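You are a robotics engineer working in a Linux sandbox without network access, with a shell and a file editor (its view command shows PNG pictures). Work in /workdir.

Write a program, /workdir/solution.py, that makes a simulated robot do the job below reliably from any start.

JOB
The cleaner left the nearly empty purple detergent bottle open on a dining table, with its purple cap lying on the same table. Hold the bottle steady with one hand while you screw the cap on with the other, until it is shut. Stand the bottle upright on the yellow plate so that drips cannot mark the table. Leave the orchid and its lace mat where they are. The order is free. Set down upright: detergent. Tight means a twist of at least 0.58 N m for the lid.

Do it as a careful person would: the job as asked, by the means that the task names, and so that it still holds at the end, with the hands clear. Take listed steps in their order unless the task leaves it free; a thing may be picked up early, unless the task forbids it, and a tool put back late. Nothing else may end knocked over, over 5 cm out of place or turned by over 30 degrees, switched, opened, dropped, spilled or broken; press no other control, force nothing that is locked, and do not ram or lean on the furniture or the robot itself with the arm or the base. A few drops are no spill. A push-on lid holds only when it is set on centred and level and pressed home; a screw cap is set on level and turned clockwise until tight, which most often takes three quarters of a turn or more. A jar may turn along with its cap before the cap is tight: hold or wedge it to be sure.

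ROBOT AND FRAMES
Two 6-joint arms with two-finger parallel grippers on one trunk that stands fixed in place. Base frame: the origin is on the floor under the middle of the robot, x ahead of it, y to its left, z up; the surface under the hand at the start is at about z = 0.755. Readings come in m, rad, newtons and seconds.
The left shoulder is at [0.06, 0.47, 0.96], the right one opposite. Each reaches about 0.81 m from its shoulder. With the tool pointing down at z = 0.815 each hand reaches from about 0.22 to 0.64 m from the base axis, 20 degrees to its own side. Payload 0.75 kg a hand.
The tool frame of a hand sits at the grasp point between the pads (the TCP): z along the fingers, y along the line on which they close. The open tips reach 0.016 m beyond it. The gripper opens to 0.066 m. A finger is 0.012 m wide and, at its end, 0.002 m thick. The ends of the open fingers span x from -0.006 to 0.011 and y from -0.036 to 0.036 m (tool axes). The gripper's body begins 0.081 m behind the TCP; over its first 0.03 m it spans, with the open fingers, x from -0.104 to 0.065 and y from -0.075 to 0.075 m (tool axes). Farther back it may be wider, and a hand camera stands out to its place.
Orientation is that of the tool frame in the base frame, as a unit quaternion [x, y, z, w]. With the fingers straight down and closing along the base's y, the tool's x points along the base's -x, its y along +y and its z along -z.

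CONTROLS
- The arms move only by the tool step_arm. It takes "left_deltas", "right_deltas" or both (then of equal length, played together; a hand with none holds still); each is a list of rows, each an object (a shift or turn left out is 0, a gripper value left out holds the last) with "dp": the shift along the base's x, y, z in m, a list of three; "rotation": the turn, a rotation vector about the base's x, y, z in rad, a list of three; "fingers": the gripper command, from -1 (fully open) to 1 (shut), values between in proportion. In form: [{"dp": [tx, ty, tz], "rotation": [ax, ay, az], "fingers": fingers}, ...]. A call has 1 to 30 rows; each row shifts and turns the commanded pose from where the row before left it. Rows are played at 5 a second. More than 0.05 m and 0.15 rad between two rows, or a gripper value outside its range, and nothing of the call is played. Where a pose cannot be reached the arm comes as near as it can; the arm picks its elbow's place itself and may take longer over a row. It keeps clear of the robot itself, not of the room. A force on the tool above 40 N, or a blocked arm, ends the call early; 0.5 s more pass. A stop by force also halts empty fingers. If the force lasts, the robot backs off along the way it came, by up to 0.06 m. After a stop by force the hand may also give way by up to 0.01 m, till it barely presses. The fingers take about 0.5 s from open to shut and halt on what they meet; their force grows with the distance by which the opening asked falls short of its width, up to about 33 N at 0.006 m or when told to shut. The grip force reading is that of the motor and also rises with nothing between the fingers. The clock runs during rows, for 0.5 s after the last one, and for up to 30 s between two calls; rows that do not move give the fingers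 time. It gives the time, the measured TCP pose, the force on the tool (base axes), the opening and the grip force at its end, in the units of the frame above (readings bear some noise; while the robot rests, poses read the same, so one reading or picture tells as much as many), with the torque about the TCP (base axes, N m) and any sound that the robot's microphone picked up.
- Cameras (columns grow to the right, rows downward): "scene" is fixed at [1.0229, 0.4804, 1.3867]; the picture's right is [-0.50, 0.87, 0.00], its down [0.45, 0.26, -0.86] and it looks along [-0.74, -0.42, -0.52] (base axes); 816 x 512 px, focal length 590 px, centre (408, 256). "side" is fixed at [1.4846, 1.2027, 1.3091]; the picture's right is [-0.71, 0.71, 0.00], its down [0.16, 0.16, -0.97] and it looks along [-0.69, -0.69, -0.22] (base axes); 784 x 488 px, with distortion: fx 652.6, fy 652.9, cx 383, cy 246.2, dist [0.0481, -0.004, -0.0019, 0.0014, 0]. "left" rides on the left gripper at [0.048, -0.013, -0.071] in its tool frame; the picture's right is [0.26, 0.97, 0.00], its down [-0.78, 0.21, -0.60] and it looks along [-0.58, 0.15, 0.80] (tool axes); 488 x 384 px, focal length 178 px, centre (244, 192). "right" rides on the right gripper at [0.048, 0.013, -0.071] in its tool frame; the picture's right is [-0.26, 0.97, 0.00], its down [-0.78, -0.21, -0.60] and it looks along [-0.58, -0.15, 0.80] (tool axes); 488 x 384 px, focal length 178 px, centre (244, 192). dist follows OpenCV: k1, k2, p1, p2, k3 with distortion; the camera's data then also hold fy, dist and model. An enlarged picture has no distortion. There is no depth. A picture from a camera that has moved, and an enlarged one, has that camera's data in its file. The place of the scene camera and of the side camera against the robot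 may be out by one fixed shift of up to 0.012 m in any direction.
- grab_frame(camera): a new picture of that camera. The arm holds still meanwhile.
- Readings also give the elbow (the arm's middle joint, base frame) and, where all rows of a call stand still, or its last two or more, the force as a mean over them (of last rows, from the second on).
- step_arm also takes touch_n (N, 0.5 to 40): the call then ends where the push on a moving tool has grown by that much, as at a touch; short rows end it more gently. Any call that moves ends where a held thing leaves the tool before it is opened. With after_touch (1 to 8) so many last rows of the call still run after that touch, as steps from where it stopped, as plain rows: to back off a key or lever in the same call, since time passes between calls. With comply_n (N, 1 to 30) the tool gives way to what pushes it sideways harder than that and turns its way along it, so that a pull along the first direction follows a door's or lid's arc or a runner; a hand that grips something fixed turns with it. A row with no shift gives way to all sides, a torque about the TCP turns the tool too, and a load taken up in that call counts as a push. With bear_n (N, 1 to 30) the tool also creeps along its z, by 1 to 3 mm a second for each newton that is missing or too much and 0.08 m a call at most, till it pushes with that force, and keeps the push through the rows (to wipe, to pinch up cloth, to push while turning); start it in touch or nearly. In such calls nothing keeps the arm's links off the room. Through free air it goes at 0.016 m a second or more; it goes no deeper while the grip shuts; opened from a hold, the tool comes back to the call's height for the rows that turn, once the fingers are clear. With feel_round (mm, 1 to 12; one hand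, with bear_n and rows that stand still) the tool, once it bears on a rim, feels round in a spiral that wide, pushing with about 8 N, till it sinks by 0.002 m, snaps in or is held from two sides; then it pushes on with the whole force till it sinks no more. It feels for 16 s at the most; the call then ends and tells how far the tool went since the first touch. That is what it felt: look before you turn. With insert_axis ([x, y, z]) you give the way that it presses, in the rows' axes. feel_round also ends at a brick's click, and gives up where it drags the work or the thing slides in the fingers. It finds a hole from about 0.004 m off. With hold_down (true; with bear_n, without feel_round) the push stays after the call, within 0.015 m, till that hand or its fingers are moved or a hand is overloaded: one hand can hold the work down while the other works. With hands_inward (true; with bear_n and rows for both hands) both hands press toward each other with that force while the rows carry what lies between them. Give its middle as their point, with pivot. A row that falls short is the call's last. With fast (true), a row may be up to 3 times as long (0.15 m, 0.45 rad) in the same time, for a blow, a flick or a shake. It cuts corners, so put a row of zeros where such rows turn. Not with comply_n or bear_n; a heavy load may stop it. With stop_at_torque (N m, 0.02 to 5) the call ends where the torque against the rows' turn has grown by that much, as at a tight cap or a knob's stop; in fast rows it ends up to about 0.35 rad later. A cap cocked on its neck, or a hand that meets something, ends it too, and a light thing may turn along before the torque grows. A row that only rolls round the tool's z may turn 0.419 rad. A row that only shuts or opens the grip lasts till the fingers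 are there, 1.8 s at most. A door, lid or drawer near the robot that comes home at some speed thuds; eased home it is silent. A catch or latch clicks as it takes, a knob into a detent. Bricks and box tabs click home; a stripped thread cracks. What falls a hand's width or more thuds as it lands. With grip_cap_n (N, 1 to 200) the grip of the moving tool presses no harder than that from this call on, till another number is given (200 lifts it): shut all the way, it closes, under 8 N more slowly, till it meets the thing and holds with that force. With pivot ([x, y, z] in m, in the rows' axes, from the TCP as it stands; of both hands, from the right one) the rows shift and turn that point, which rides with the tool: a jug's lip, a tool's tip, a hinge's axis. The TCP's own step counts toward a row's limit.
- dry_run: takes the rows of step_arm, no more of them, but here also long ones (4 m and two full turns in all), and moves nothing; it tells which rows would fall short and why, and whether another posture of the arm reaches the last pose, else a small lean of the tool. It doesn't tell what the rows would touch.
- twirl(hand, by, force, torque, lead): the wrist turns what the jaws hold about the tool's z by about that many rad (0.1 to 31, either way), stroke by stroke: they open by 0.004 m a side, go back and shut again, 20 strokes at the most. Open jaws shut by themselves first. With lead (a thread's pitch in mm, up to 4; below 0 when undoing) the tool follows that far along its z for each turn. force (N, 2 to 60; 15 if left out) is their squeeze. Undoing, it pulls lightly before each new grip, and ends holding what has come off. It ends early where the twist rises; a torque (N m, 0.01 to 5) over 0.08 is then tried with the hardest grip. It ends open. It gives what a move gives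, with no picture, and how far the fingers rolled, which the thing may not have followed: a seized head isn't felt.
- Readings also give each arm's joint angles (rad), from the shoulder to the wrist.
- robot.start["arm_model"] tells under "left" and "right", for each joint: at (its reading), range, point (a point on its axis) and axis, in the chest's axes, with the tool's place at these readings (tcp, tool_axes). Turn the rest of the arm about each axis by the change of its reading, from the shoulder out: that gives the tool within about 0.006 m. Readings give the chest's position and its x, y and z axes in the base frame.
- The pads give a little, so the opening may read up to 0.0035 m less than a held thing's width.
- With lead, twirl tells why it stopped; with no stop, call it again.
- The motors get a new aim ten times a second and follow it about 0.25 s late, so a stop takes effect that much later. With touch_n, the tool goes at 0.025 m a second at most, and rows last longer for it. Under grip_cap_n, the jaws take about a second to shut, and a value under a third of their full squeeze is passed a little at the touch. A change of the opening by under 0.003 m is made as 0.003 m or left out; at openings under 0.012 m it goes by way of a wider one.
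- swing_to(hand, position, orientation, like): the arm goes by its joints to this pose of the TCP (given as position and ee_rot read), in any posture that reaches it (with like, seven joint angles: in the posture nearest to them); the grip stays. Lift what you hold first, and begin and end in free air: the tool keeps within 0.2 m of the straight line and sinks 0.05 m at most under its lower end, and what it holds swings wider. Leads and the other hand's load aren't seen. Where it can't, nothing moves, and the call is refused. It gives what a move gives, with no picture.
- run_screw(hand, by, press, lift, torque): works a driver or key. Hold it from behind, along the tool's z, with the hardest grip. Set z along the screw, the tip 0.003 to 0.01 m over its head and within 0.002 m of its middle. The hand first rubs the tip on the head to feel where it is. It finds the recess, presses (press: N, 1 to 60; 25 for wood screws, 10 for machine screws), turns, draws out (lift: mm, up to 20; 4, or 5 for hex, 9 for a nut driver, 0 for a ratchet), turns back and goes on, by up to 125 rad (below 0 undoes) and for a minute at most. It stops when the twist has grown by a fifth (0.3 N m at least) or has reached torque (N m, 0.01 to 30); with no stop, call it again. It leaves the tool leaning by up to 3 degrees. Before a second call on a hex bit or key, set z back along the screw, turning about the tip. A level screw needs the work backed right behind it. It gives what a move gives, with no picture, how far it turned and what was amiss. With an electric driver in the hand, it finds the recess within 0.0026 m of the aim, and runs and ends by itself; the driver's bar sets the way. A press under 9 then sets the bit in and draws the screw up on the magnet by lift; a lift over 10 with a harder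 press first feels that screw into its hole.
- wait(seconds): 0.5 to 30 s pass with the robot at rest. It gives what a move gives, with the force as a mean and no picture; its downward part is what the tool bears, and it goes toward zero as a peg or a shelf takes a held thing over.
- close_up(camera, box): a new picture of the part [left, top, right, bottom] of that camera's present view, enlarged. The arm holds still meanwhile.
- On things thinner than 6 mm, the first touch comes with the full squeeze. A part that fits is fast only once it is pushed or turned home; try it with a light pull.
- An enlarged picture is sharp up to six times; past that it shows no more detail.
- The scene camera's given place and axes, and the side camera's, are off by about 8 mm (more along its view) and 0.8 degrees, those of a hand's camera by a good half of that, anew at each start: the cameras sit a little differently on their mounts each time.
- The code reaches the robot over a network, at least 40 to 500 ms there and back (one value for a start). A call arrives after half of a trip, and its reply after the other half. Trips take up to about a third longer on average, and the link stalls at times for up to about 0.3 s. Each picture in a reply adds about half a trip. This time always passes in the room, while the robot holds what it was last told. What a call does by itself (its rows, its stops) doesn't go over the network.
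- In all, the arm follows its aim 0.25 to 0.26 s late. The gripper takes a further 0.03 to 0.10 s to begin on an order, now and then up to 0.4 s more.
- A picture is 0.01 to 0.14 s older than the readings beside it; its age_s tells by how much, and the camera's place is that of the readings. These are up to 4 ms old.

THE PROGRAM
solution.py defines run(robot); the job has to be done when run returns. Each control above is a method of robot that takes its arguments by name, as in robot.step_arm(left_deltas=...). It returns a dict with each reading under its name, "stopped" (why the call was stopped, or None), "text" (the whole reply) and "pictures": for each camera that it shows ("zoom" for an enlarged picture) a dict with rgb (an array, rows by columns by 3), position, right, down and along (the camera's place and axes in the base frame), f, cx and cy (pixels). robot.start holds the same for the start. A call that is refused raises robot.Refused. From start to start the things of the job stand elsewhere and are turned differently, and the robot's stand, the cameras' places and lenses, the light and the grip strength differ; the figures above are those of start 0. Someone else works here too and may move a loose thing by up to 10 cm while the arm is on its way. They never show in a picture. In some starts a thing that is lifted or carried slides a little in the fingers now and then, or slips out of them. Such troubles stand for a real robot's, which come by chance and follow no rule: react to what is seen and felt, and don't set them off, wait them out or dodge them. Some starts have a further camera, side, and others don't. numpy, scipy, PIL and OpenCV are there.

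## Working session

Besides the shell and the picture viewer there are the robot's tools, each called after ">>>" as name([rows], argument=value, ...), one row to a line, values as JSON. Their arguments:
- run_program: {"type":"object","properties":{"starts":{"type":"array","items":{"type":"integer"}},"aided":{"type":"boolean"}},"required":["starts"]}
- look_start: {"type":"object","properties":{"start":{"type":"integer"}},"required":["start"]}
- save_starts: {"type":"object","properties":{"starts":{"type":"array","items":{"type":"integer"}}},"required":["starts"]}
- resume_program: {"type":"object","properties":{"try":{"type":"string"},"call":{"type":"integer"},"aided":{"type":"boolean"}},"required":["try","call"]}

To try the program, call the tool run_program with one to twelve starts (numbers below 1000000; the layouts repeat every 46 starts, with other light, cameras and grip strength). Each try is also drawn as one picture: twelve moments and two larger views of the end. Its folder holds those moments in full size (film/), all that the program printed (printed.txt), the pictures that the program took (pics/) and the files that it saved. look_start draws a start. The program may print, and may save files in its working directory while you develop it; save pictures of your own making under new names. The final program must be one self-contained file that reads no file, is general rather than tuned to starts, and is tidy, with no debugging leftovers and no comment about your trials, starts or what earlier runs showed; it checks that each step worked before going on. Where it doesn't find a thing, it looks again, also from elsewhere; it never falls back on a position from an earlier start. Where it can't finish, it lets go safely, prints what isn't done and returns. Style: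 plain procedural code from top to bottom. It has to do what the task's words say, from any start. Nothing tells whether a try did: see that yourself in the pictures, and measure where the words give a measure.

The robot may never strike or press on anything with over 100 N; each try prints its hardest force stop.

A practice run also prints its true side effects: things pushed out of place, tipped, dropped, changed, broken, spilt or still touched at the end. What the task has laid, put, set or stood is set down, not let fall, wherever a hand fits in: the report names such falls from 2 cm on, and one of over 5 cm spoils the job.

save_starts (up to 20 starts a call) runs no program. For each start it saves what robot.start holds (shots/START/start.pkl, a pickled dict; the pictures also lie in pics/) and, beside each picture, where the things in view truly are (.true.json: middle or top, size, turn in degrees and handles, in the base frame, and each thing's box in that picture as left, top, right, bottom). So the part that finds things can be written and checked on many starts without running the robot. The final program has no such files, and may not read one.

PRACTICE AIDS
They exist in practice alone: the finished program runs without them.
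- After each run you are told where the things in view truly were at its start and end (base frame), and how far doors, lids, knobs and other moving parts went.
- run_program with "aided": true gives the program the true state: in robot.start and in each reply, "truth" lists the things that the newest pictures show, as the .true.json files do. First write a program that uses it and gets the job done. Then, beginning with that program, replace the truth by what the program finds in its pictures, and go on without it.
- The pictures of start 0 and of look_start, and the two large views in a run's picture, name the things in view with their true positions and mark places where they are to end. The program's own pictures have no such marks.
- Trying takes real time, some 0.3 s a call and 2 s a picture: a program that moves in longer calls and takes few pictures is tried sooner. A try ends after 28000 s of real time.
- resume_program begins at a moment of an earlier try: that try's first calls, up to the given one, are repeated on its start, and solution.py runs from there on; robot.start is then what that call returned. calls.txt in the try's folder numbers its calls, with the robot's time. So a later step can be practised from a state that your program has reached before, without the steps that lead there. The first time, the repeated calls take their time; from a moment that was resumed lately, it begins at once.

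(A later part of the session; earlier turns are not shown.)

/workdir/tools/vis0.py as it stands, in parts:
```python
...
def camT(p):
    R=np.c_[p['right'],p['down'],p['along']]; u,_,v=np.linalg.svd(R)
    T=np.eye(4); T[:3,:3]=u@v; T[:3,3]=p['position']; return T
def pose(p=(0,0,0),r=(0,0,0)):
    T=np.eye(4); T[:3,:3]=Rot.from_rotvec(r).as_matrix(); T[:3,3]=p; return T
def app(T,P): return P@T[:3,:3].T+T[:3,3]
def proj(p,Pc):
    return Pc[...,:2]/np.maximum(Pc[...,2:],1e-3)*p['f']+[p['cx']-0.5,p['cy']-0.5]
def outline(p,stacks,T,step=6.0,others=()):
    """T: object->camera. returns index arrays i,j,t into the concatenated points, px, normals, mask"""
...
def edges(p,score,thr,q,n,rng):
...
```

View /tmp/m.png

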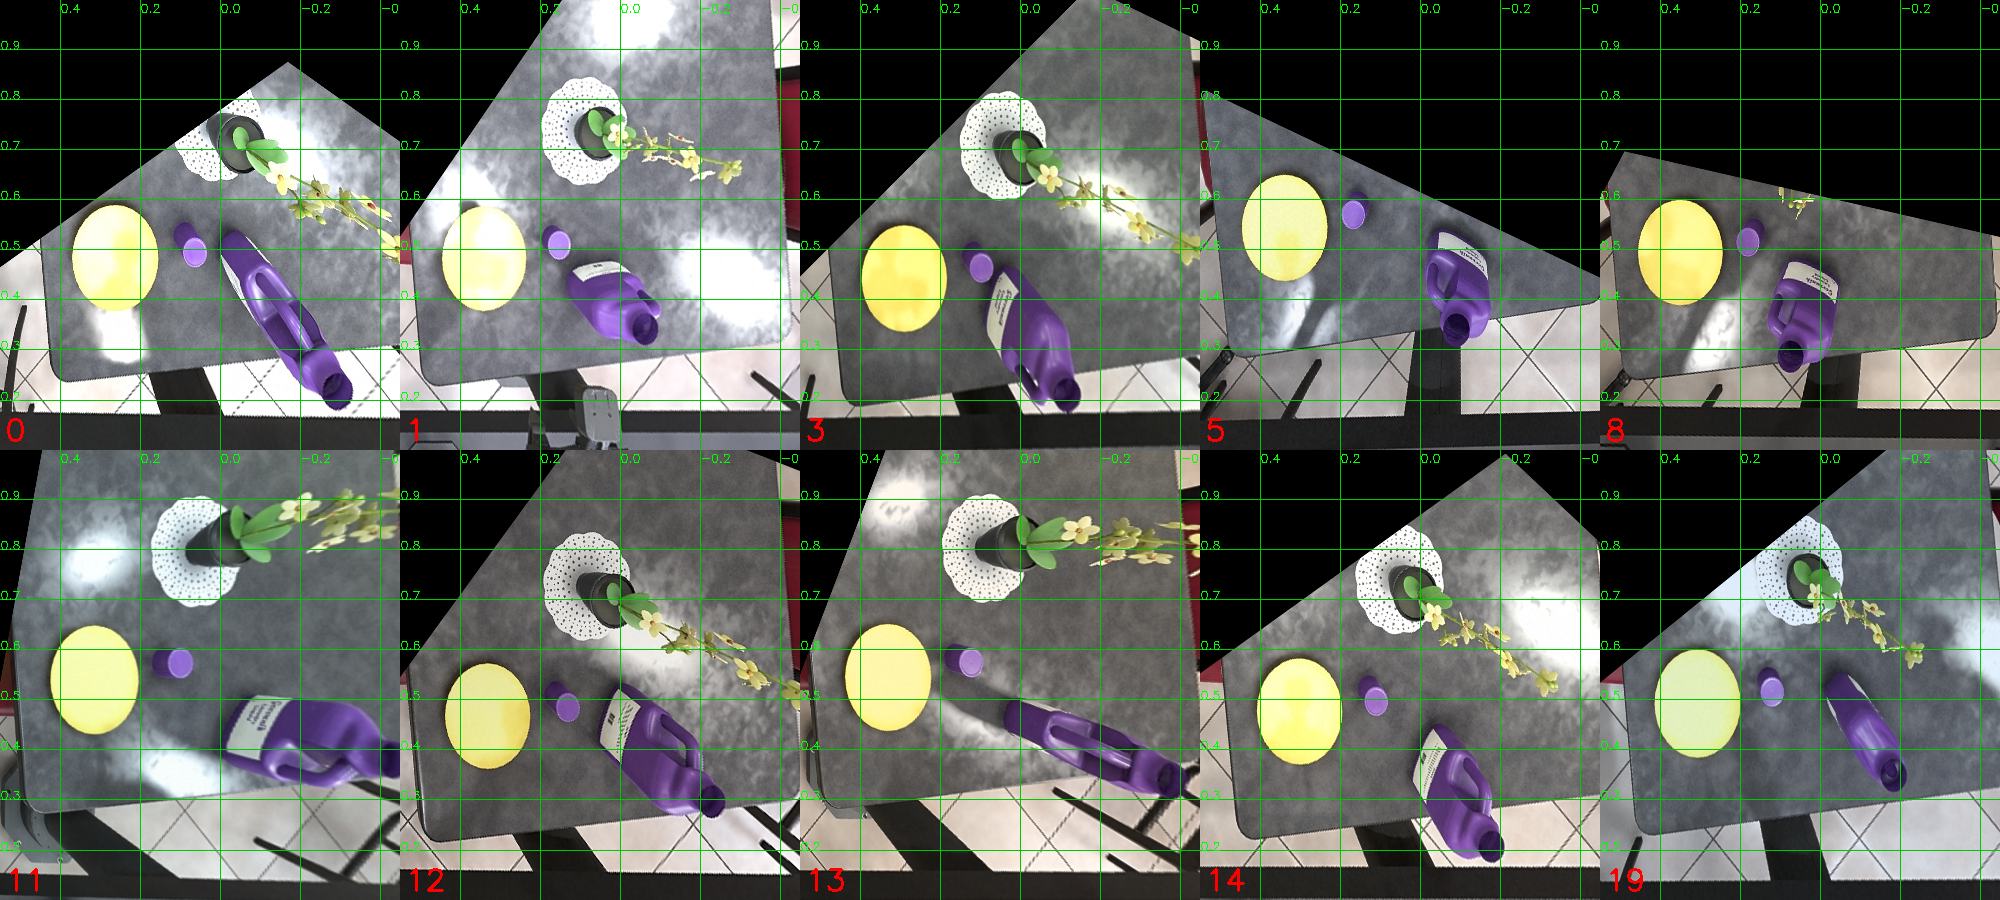

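>>> run_program(starts=[0,10,14], aided=true)

```text
start 0: the program ran to its end; ended at 133 s after 108 calls; force stops 0; side effects: none; picture: runs/004_start0/film.png
truly, at the start (base frame, m): laundry detergent middle [0.461, -0.048, 0.869], turned 32.0 degrees; waffle plate middle [0.481, 0.269, 0.762], turned -135.0 degrees; lid middle [0.516, 0.092, 0.775], turned -135.0 degrees
truly, at the end (base frame, m): laundry detergent middle [0.461, -0.048, 0.869], turned 32.0 degrees; waffle plate middle [0.481, 0.269, 0.762], turned -135.0 degrees; lid middle [0.516, 0.092, 0.775], turned -135.0 degrees

start 10: the program ran to its end; ended at 167 s after 108 calls; force stops 0; side effects: none; picture: runs/004_start10/film.png
truly, at the start (base frame, m): laundry detergent middle [0.433, -0.021, 0.869], turned -131.0 degrees; waffle plate middle [0.481, 0.269, 0.762], turned -135.0 degrees; lid middle [0.516, 0.092, 0.775], turned -135.0 degrees
truly, at the end (base frame, m): laundry detergent middle [0.433, -0.021, 0.869], turned -131.0 degrees; waffle plate middle [0.481, 0.269, 0.762], turned -135.0 degrees; lid middle [0.516, 0.092, 0.775], turned -135.0 degrees

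start 14: the program ran to its end; ended at 135 s after 108 calls; force stops 0; side effects: none; picture: runs/004_start14/film.png
truly, at the start (base frame, m): laundry detergent middle [0.378, 0.006, 0.869], turned -26.0 degrees; waffle plate middle [0.481, 0.339, 0.762], turned -135.0 degrees; lid middle [0.516, 0.163, 0.775], turned -135.0 degrees
truly, at the end (base frame, m): laundry detergent middle [0.378, 0.006, 0.869], turned -26.0 degrees; waffle plate middle [0.481, 0.339, 0.762], turned -135.0 degrees; lid middle [0.516, 0.163, 0.775], turned -135.0 degrees
```

```bash
cd /workdir; cat > /tmp/a.py <<'E'
import sys; sys.path.insert(0,'tools')
from vis0 import *
log=pickle.load(open('runs/004_start0/log.pkl','rb'))
ims=[]
for e in log[1:]:
    if e[0] in('finger','fz'):
        print(e[0],e[2]['left_width'],e[3]['rgb'].shape,e[3]['f'],e[3]['cx'],e[3]['cy'])
        ims.append(np.clip(255*(e[3]['rgb']/255.)**.7,0,255).astype(np.uint8))
big=lambda i:cv2.resize(i,None,fx=1.9,fy=1.9,interpolation=cv2.INTER_CUBIC)
cv2.imwrite('/tmp/m.png',np.vstack([np.hstack([big(ims[0]),big(ims[1])]),np.hstack([big(ims[4]),big(ims[5])])])[...,::-1])
E
python3 /tmp/a.py; cat runs/004_start*/printed.txt
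```

```text
finger 0.066 (384, 488, 3) 178.0 244.0 192.0
fz 0.066 (384, 488, 3) 427.1 244.0 196.8
finger 0.05 (384, 488, 3) 178.0 244.0 192.0
fz 0.05 (384, 488, 3) 427.1 244.0 196.8
finger 0.033 (384, 488, 3) 178.0 244.0 192.0
fz 0.033 (384, 488, 3) 427.1 244.0 196.8
finger 0.017 (384, 488, 3) 178.0 244.0 192.0
fz 0.017 (384, 488, 3) 427.1 244.0 196.8
finger 0.0 (384, 488, 3) 178.0 244.0 192.0
fz 0.0 (384, 488, 3) 427.1 244.0 196.8
```

View /tmp/m.png

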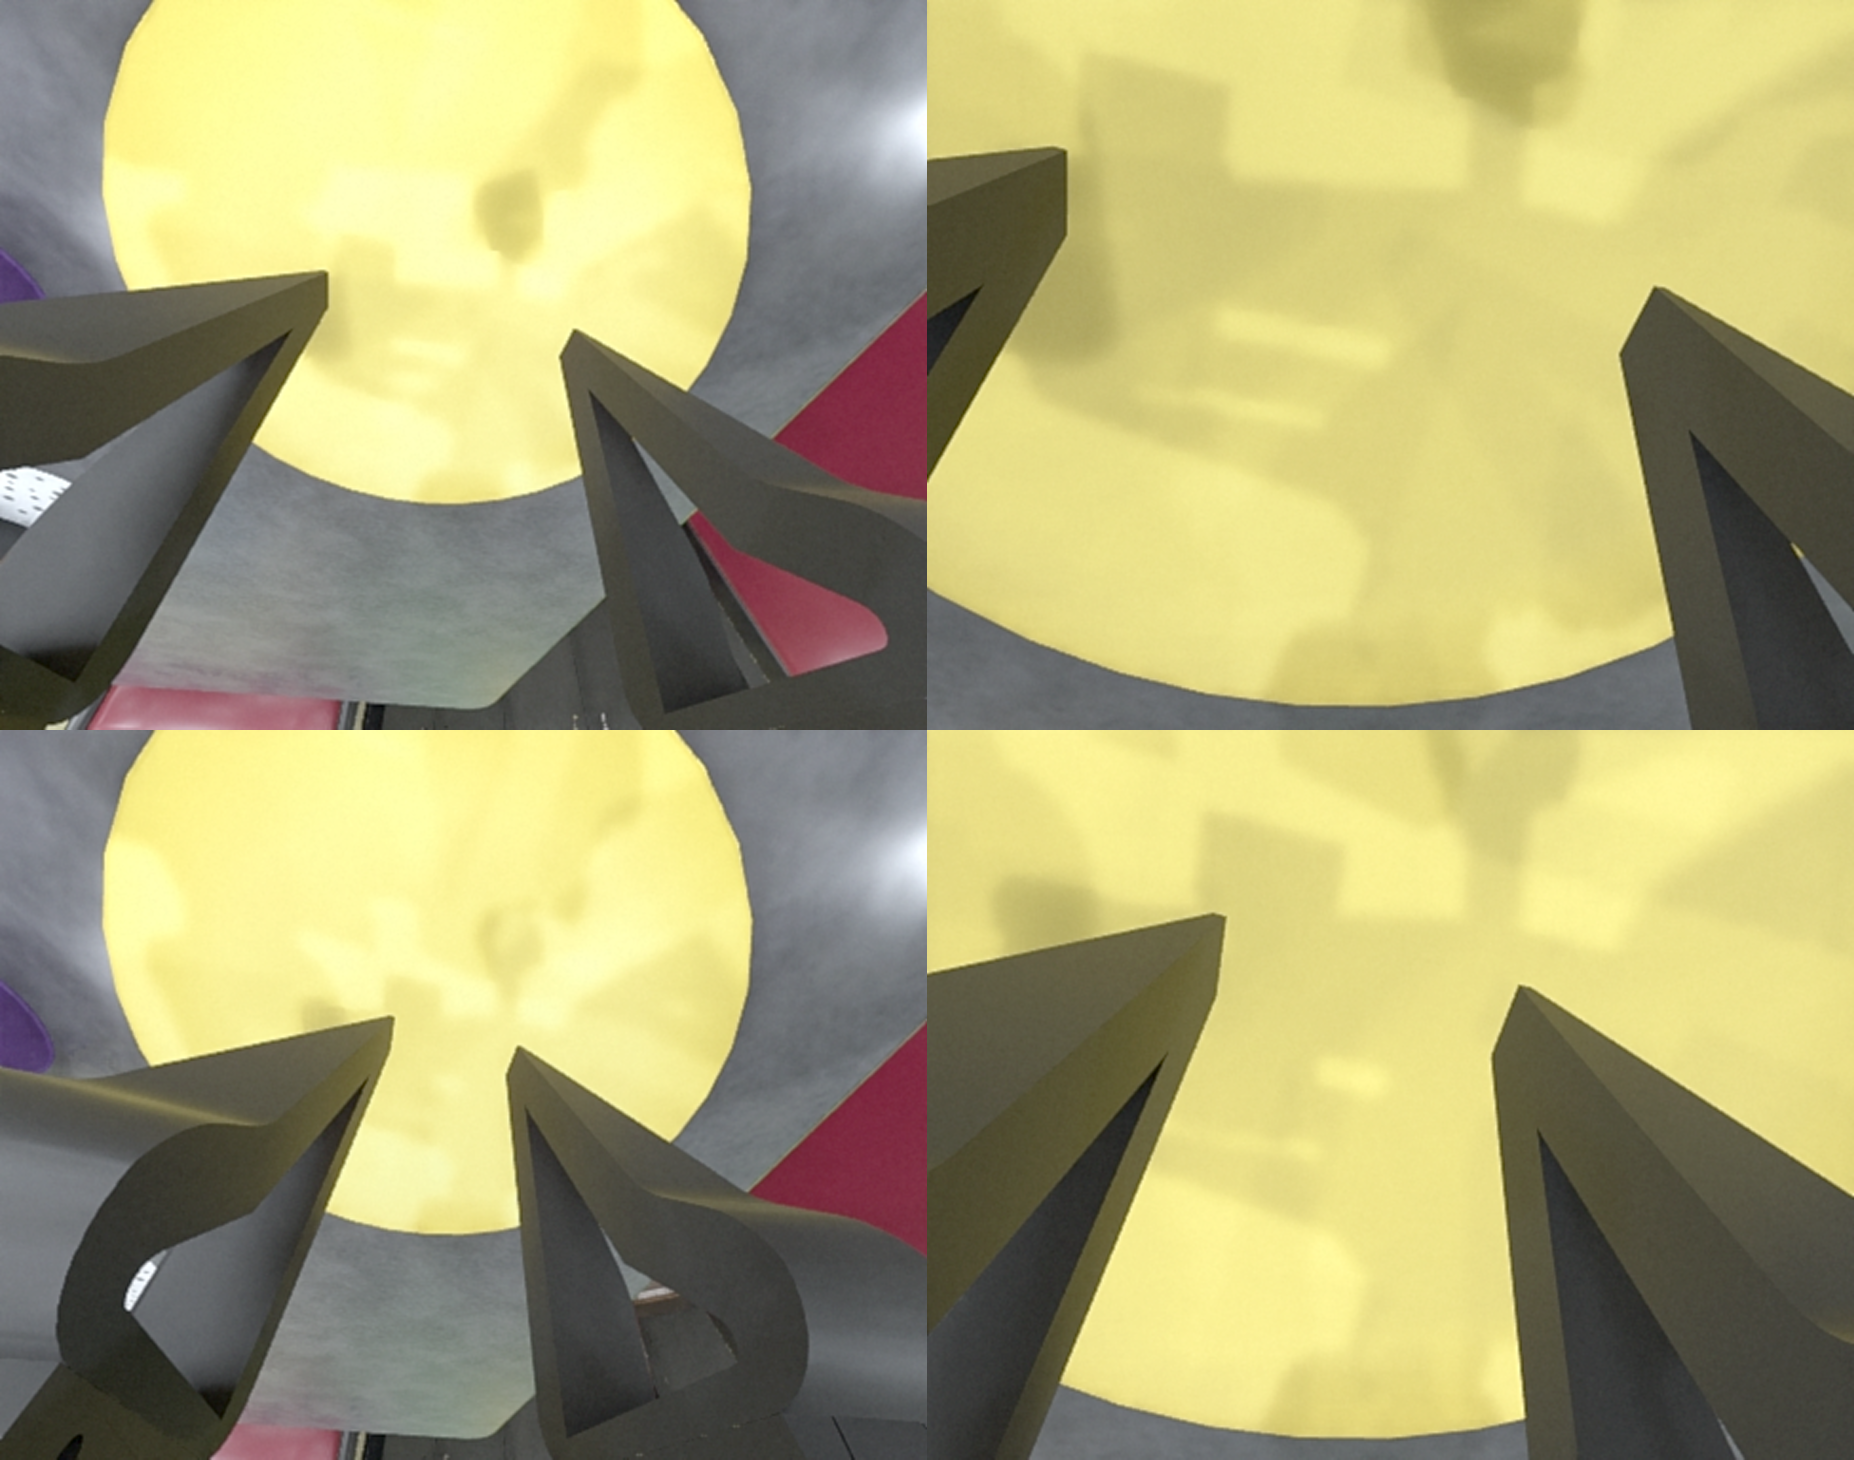

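```bash
cd /workdir; cat > /tmp/a.py <<'E'
import sys; sys.path.insert(0,'tools')
from vis0 import *
np.set_printoptions(precision=4,suppress=True,linewidth=200)
def tool(r,h):
    T=np.eye(4); T[:3,:3]=Rot.from_quat(r[h+'_ee_rot']).as_matrix(); T[:3,3]=r[h+'_position']; return T
rows=[]
for h in('left','right'):
    ims=[];Ms=[]
    for s in range(20):
        d=pickle.load(open(f'shots/{s}/start.pkl','rb')); p=d['pictures'][h]
        Mt=np.linalg.inv(tool(d,h))@camT(p); Ms.append(np.r_[Mt[:3].T.ravel(),p['f'],p['cx'],p['cy'],p['rgb'].shape[0],'dist' in p])
        if s<10: ims.append(cv2.resize(np.clip(255*(p['rgb'][110:250,130:360]/255.)**.6,0,255).astype(np.uint8),None,fx=1.6,fy=1.6))
    print(h,np.mean(Ms,0),np.std(Ms,0),sep='\n')
    rows+=[np.hstack(ims[:5]),np.hstack(ims[5:])]
cv2.imwrite('/tmp/m.png',np.vstack(rows)[...,::-1])
E
python3 /tmp/a.py
```

```text
left
[  0.2559   0.9667  -0.0002  -0.7757   0.2052  -0.5968  -0.5769   0.1529   0.8024   0.048   -0.0127  -0.0698 178.     244.     192.     384.       0.    ]
[0.001  0.0003 0.0011 0.0006 0.0011 0.0007 0.0007 0.001  0.0005 0.0001 0.0002 0.0002 0.     0.     0.     0.     0.    ]
right
[ -0.2564   0.9666  -0.0002  -0.7755  -0.2058  -0.5969  -0.577   -0.1529   0.8023   0.0479   0.0127  -0.0701 178.     244.     192.     384.       0.    ]
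[0.0009 0.0002 0.0009 0.0008 0.0008 0.0012 0.0012 0.0012 0.0009 0.0005 0.0005 0.0005 0.     0.     0.     0.     0.    ]
```

View /tmp/m.png

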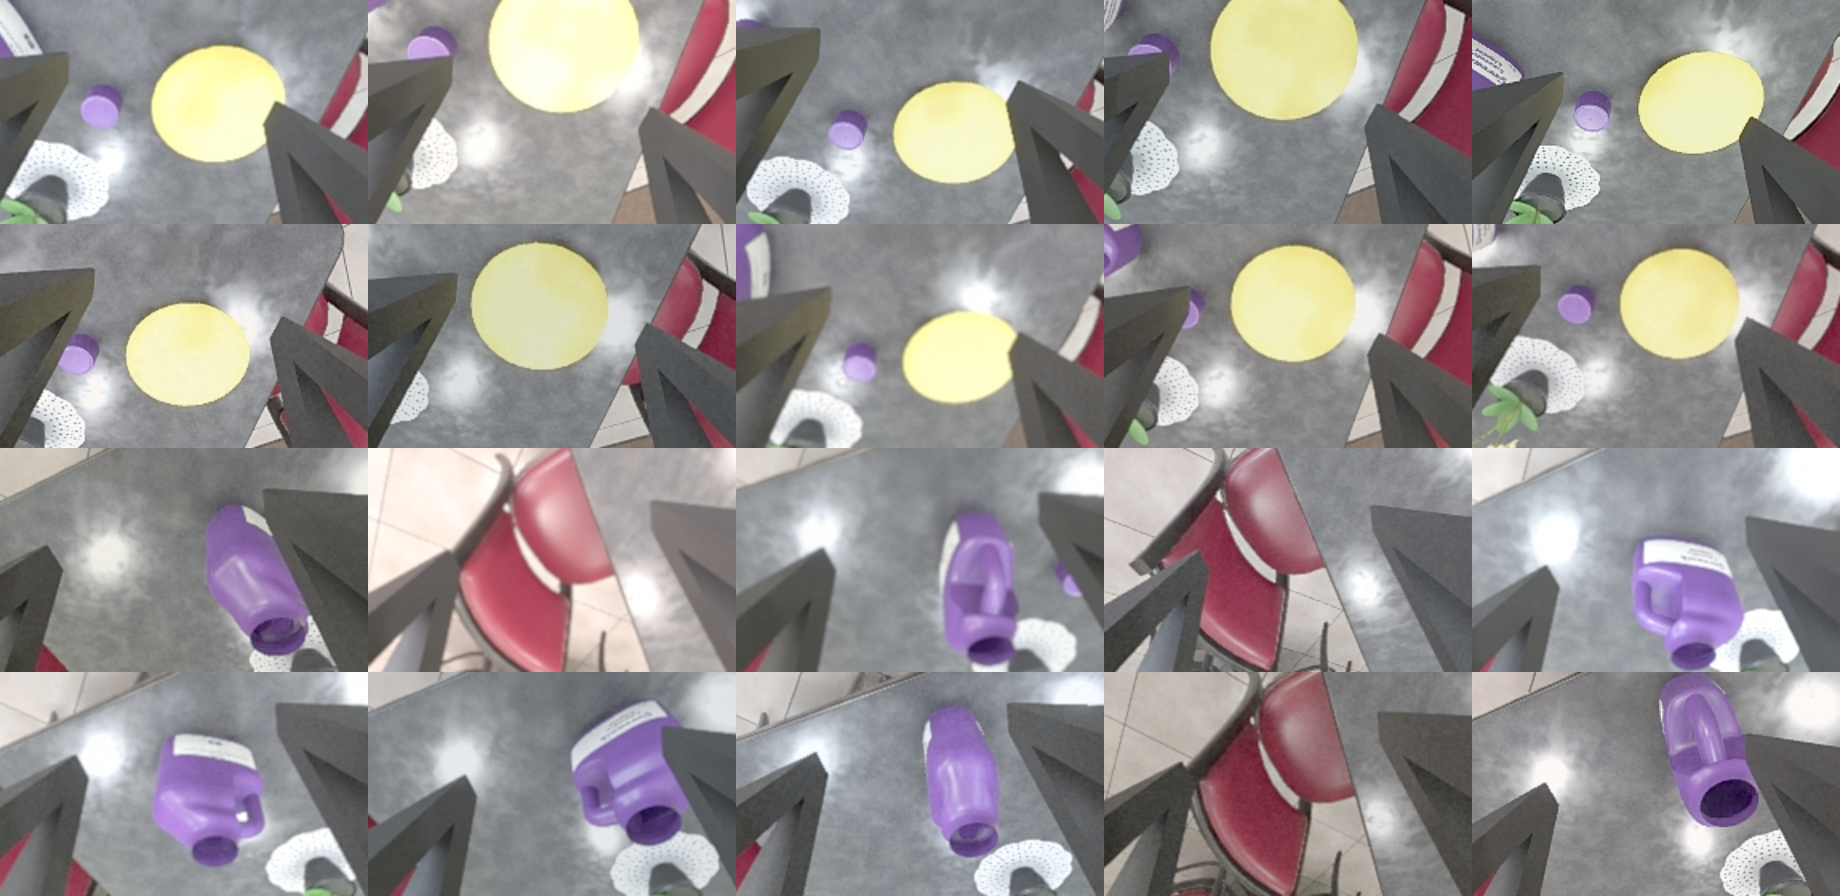

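```bash
cd /workdir; cat > tools/fitfinger.py <<'E'
import sys,glob; sys.path.insert(0,'tools')
from vis0 import *
np.set_printoptions(precision=4,suppress=True,linewidth=200)
def tool(r,h):
    T=np.eye(4); T[:3,:3]=Rot.from_quat(r[h+'_ee_rot']).as_matrix(); T[:3,3]=r[h+'_position']; return T
P0=dict(xa=-.006,xb=.006,t=.002,y0=0,y1=0,xa2=-.014,xb2=.014,t2=.012)
def build(P,w):
    g=type('o',(),P); out=[]
    for s in(1,-1):
        S=np.array([[[g.xa,g.y0,.016],[g.xb,g.y0,.016],[g.xb,g.y0+g.t,.016],[g.xa,g.y0+g.t,.016]],[[g.xa2,g.y1,-.014],[g.xb2,g.y1,-.014],[g.xb2,g.y1+g.t2,-.014],[g.xa2,g.y1+g.t2,-.014]]])
        S[...,1]=s*(S[...,1]+w/2); out.append(S)
    return out
V=[]
for d in sorted(glob.glob('runs/004_*')):
    log=pickle.load(open(d+'/log.pkl','rb')); k=0
    for e in log[1:]:
        if e[0]=='fz':
            p=e[3]; w=[.066,.0495,.033,.0165,0][k]; k+=1
            if w>0: V.append(dict(p=p,w=w,d=d,M=np.linalg.inv(tool(e[2],'left'))@camT(p),sc=-cv2.GaussianBlur(p['rgb'][...,0].astype(np.float32),(0,0),.7)))
ds=sorted({v['d'] for v in V}); C={d:np.zeros(6) for d in ds}; P=dict(P0); names=list(P)
rel=lambda v,c:np.linalg.inv(pose(c[:3])@v['M']@pose(r=c[3:]))
for it,rng in enumerate([40,40,30,20,20,10,10,6,6,4,4,4]):
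    D=[]
    for v in V:
        I,J,t,q,n,m=outline(v['p'],build(P,v['w']),rel(v,C[v['d']]),3)
        keep=~((I%8>=4)&(J%8>=4))
        e,ok=edges(v['p'],v['sc'],-130,q,n,rng); ok&=keep
        D.append((v,I[ok],J[ok],t[ok],(q+n*e[:,None])[ok],n[ok])); v['dbg']=(q,n,e,ok)
    def res(x):
        Q=dict(zip(names,x)); r=[]
        for v,I,J,t,q,n in D:
            c=x[len(names)+6*ds.index(v['d']):][:6]; F=np.concatenate(build(Q,v['w'])).reshape(-1,3)
            r.append(((proj(v['p'],app(rel(v,c),F[I]*(1-t[:,None])+F[J]*t[:,None]))-q)*n).sum(1))
        sg=np.array([.001,.001,.002,.002,.002,.01,.01,.01])
        return np.r_[np.concatenate(r)/max(1,rng/4),(x[:8]-[P0[k] for k in names])/sg,x[8:]/np.tile([.004]*3+[.005]*3,3)]
    s=least_squares(res,np.r_[[P[k] for k in names],np.concatenate([C[d] for d in ds])],loss='soft_l1',x_scale=.001)
    P=dict(zip(names,s.x)); C={d:s.x[8+6*i:][:6] for i,d in enumerate(ds)}
    print(it,len(s.fun),np.median(abs(s.fun)))
print({k:round(float(v),4) for k,v in P.items()})
for d in ds: print(C[d][:3]*1000,np.degrees(C[d][3:]))
pickle.dump(C,open('/tmp/mount.pkl','wb'))
out=[]
for v in V:
    im=v['p']['rgb'].copy(); q,n,e,ok=v['dbg']
    for a,b,c,d in zip(q,n,e,ok): cv2.line(im,tuple(np.round(a).astype(int)),tuple(np.round(a+b*c*8*d).astype(int)),(0,255,0) if d else (255,0,0),1)
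    out.append(im)
cv2.imwrite('/tmp/m.png',np.vstack([np.hstack(out[i*4:i*4+4]) for i in range(2)])[...,::-1])
E
python3 tools/fitfinger.py
```

```text
0 2041 0.07824325636437181
1 2238 0.05161818460443901
2 2293 0.0677284930404455
3 2336 0.10147715320488668
4 2350 0.1012503548292904
5 2351 0.2056363736139959
6 2358 0.20485658648404478
7 2357 0.33919601669294214
8 2359 0.3381004597351429
9 2359 0.4974353127439839
10 2360 0.4893727946130477
11 2358 0.49730296993727796
{'xa': -0.0047, 'xb': 0.0051, 't': 0.0017, 'y0': -0.0001, 'y1': 0.003, 'xa2': -0.0156, 'xb2': 0.0111, 't2': 0.0121}
[-4.2894  3.9053  4.6284] [-0.0041 -0.1279  0.4266]
[-1.0518 -4.5516 -5.1455] [-0.0218  0.0982 -0.0232]
[ 3.5403  1.1974 -1.3769] [-0.3012  0.1862  0.0164]
```

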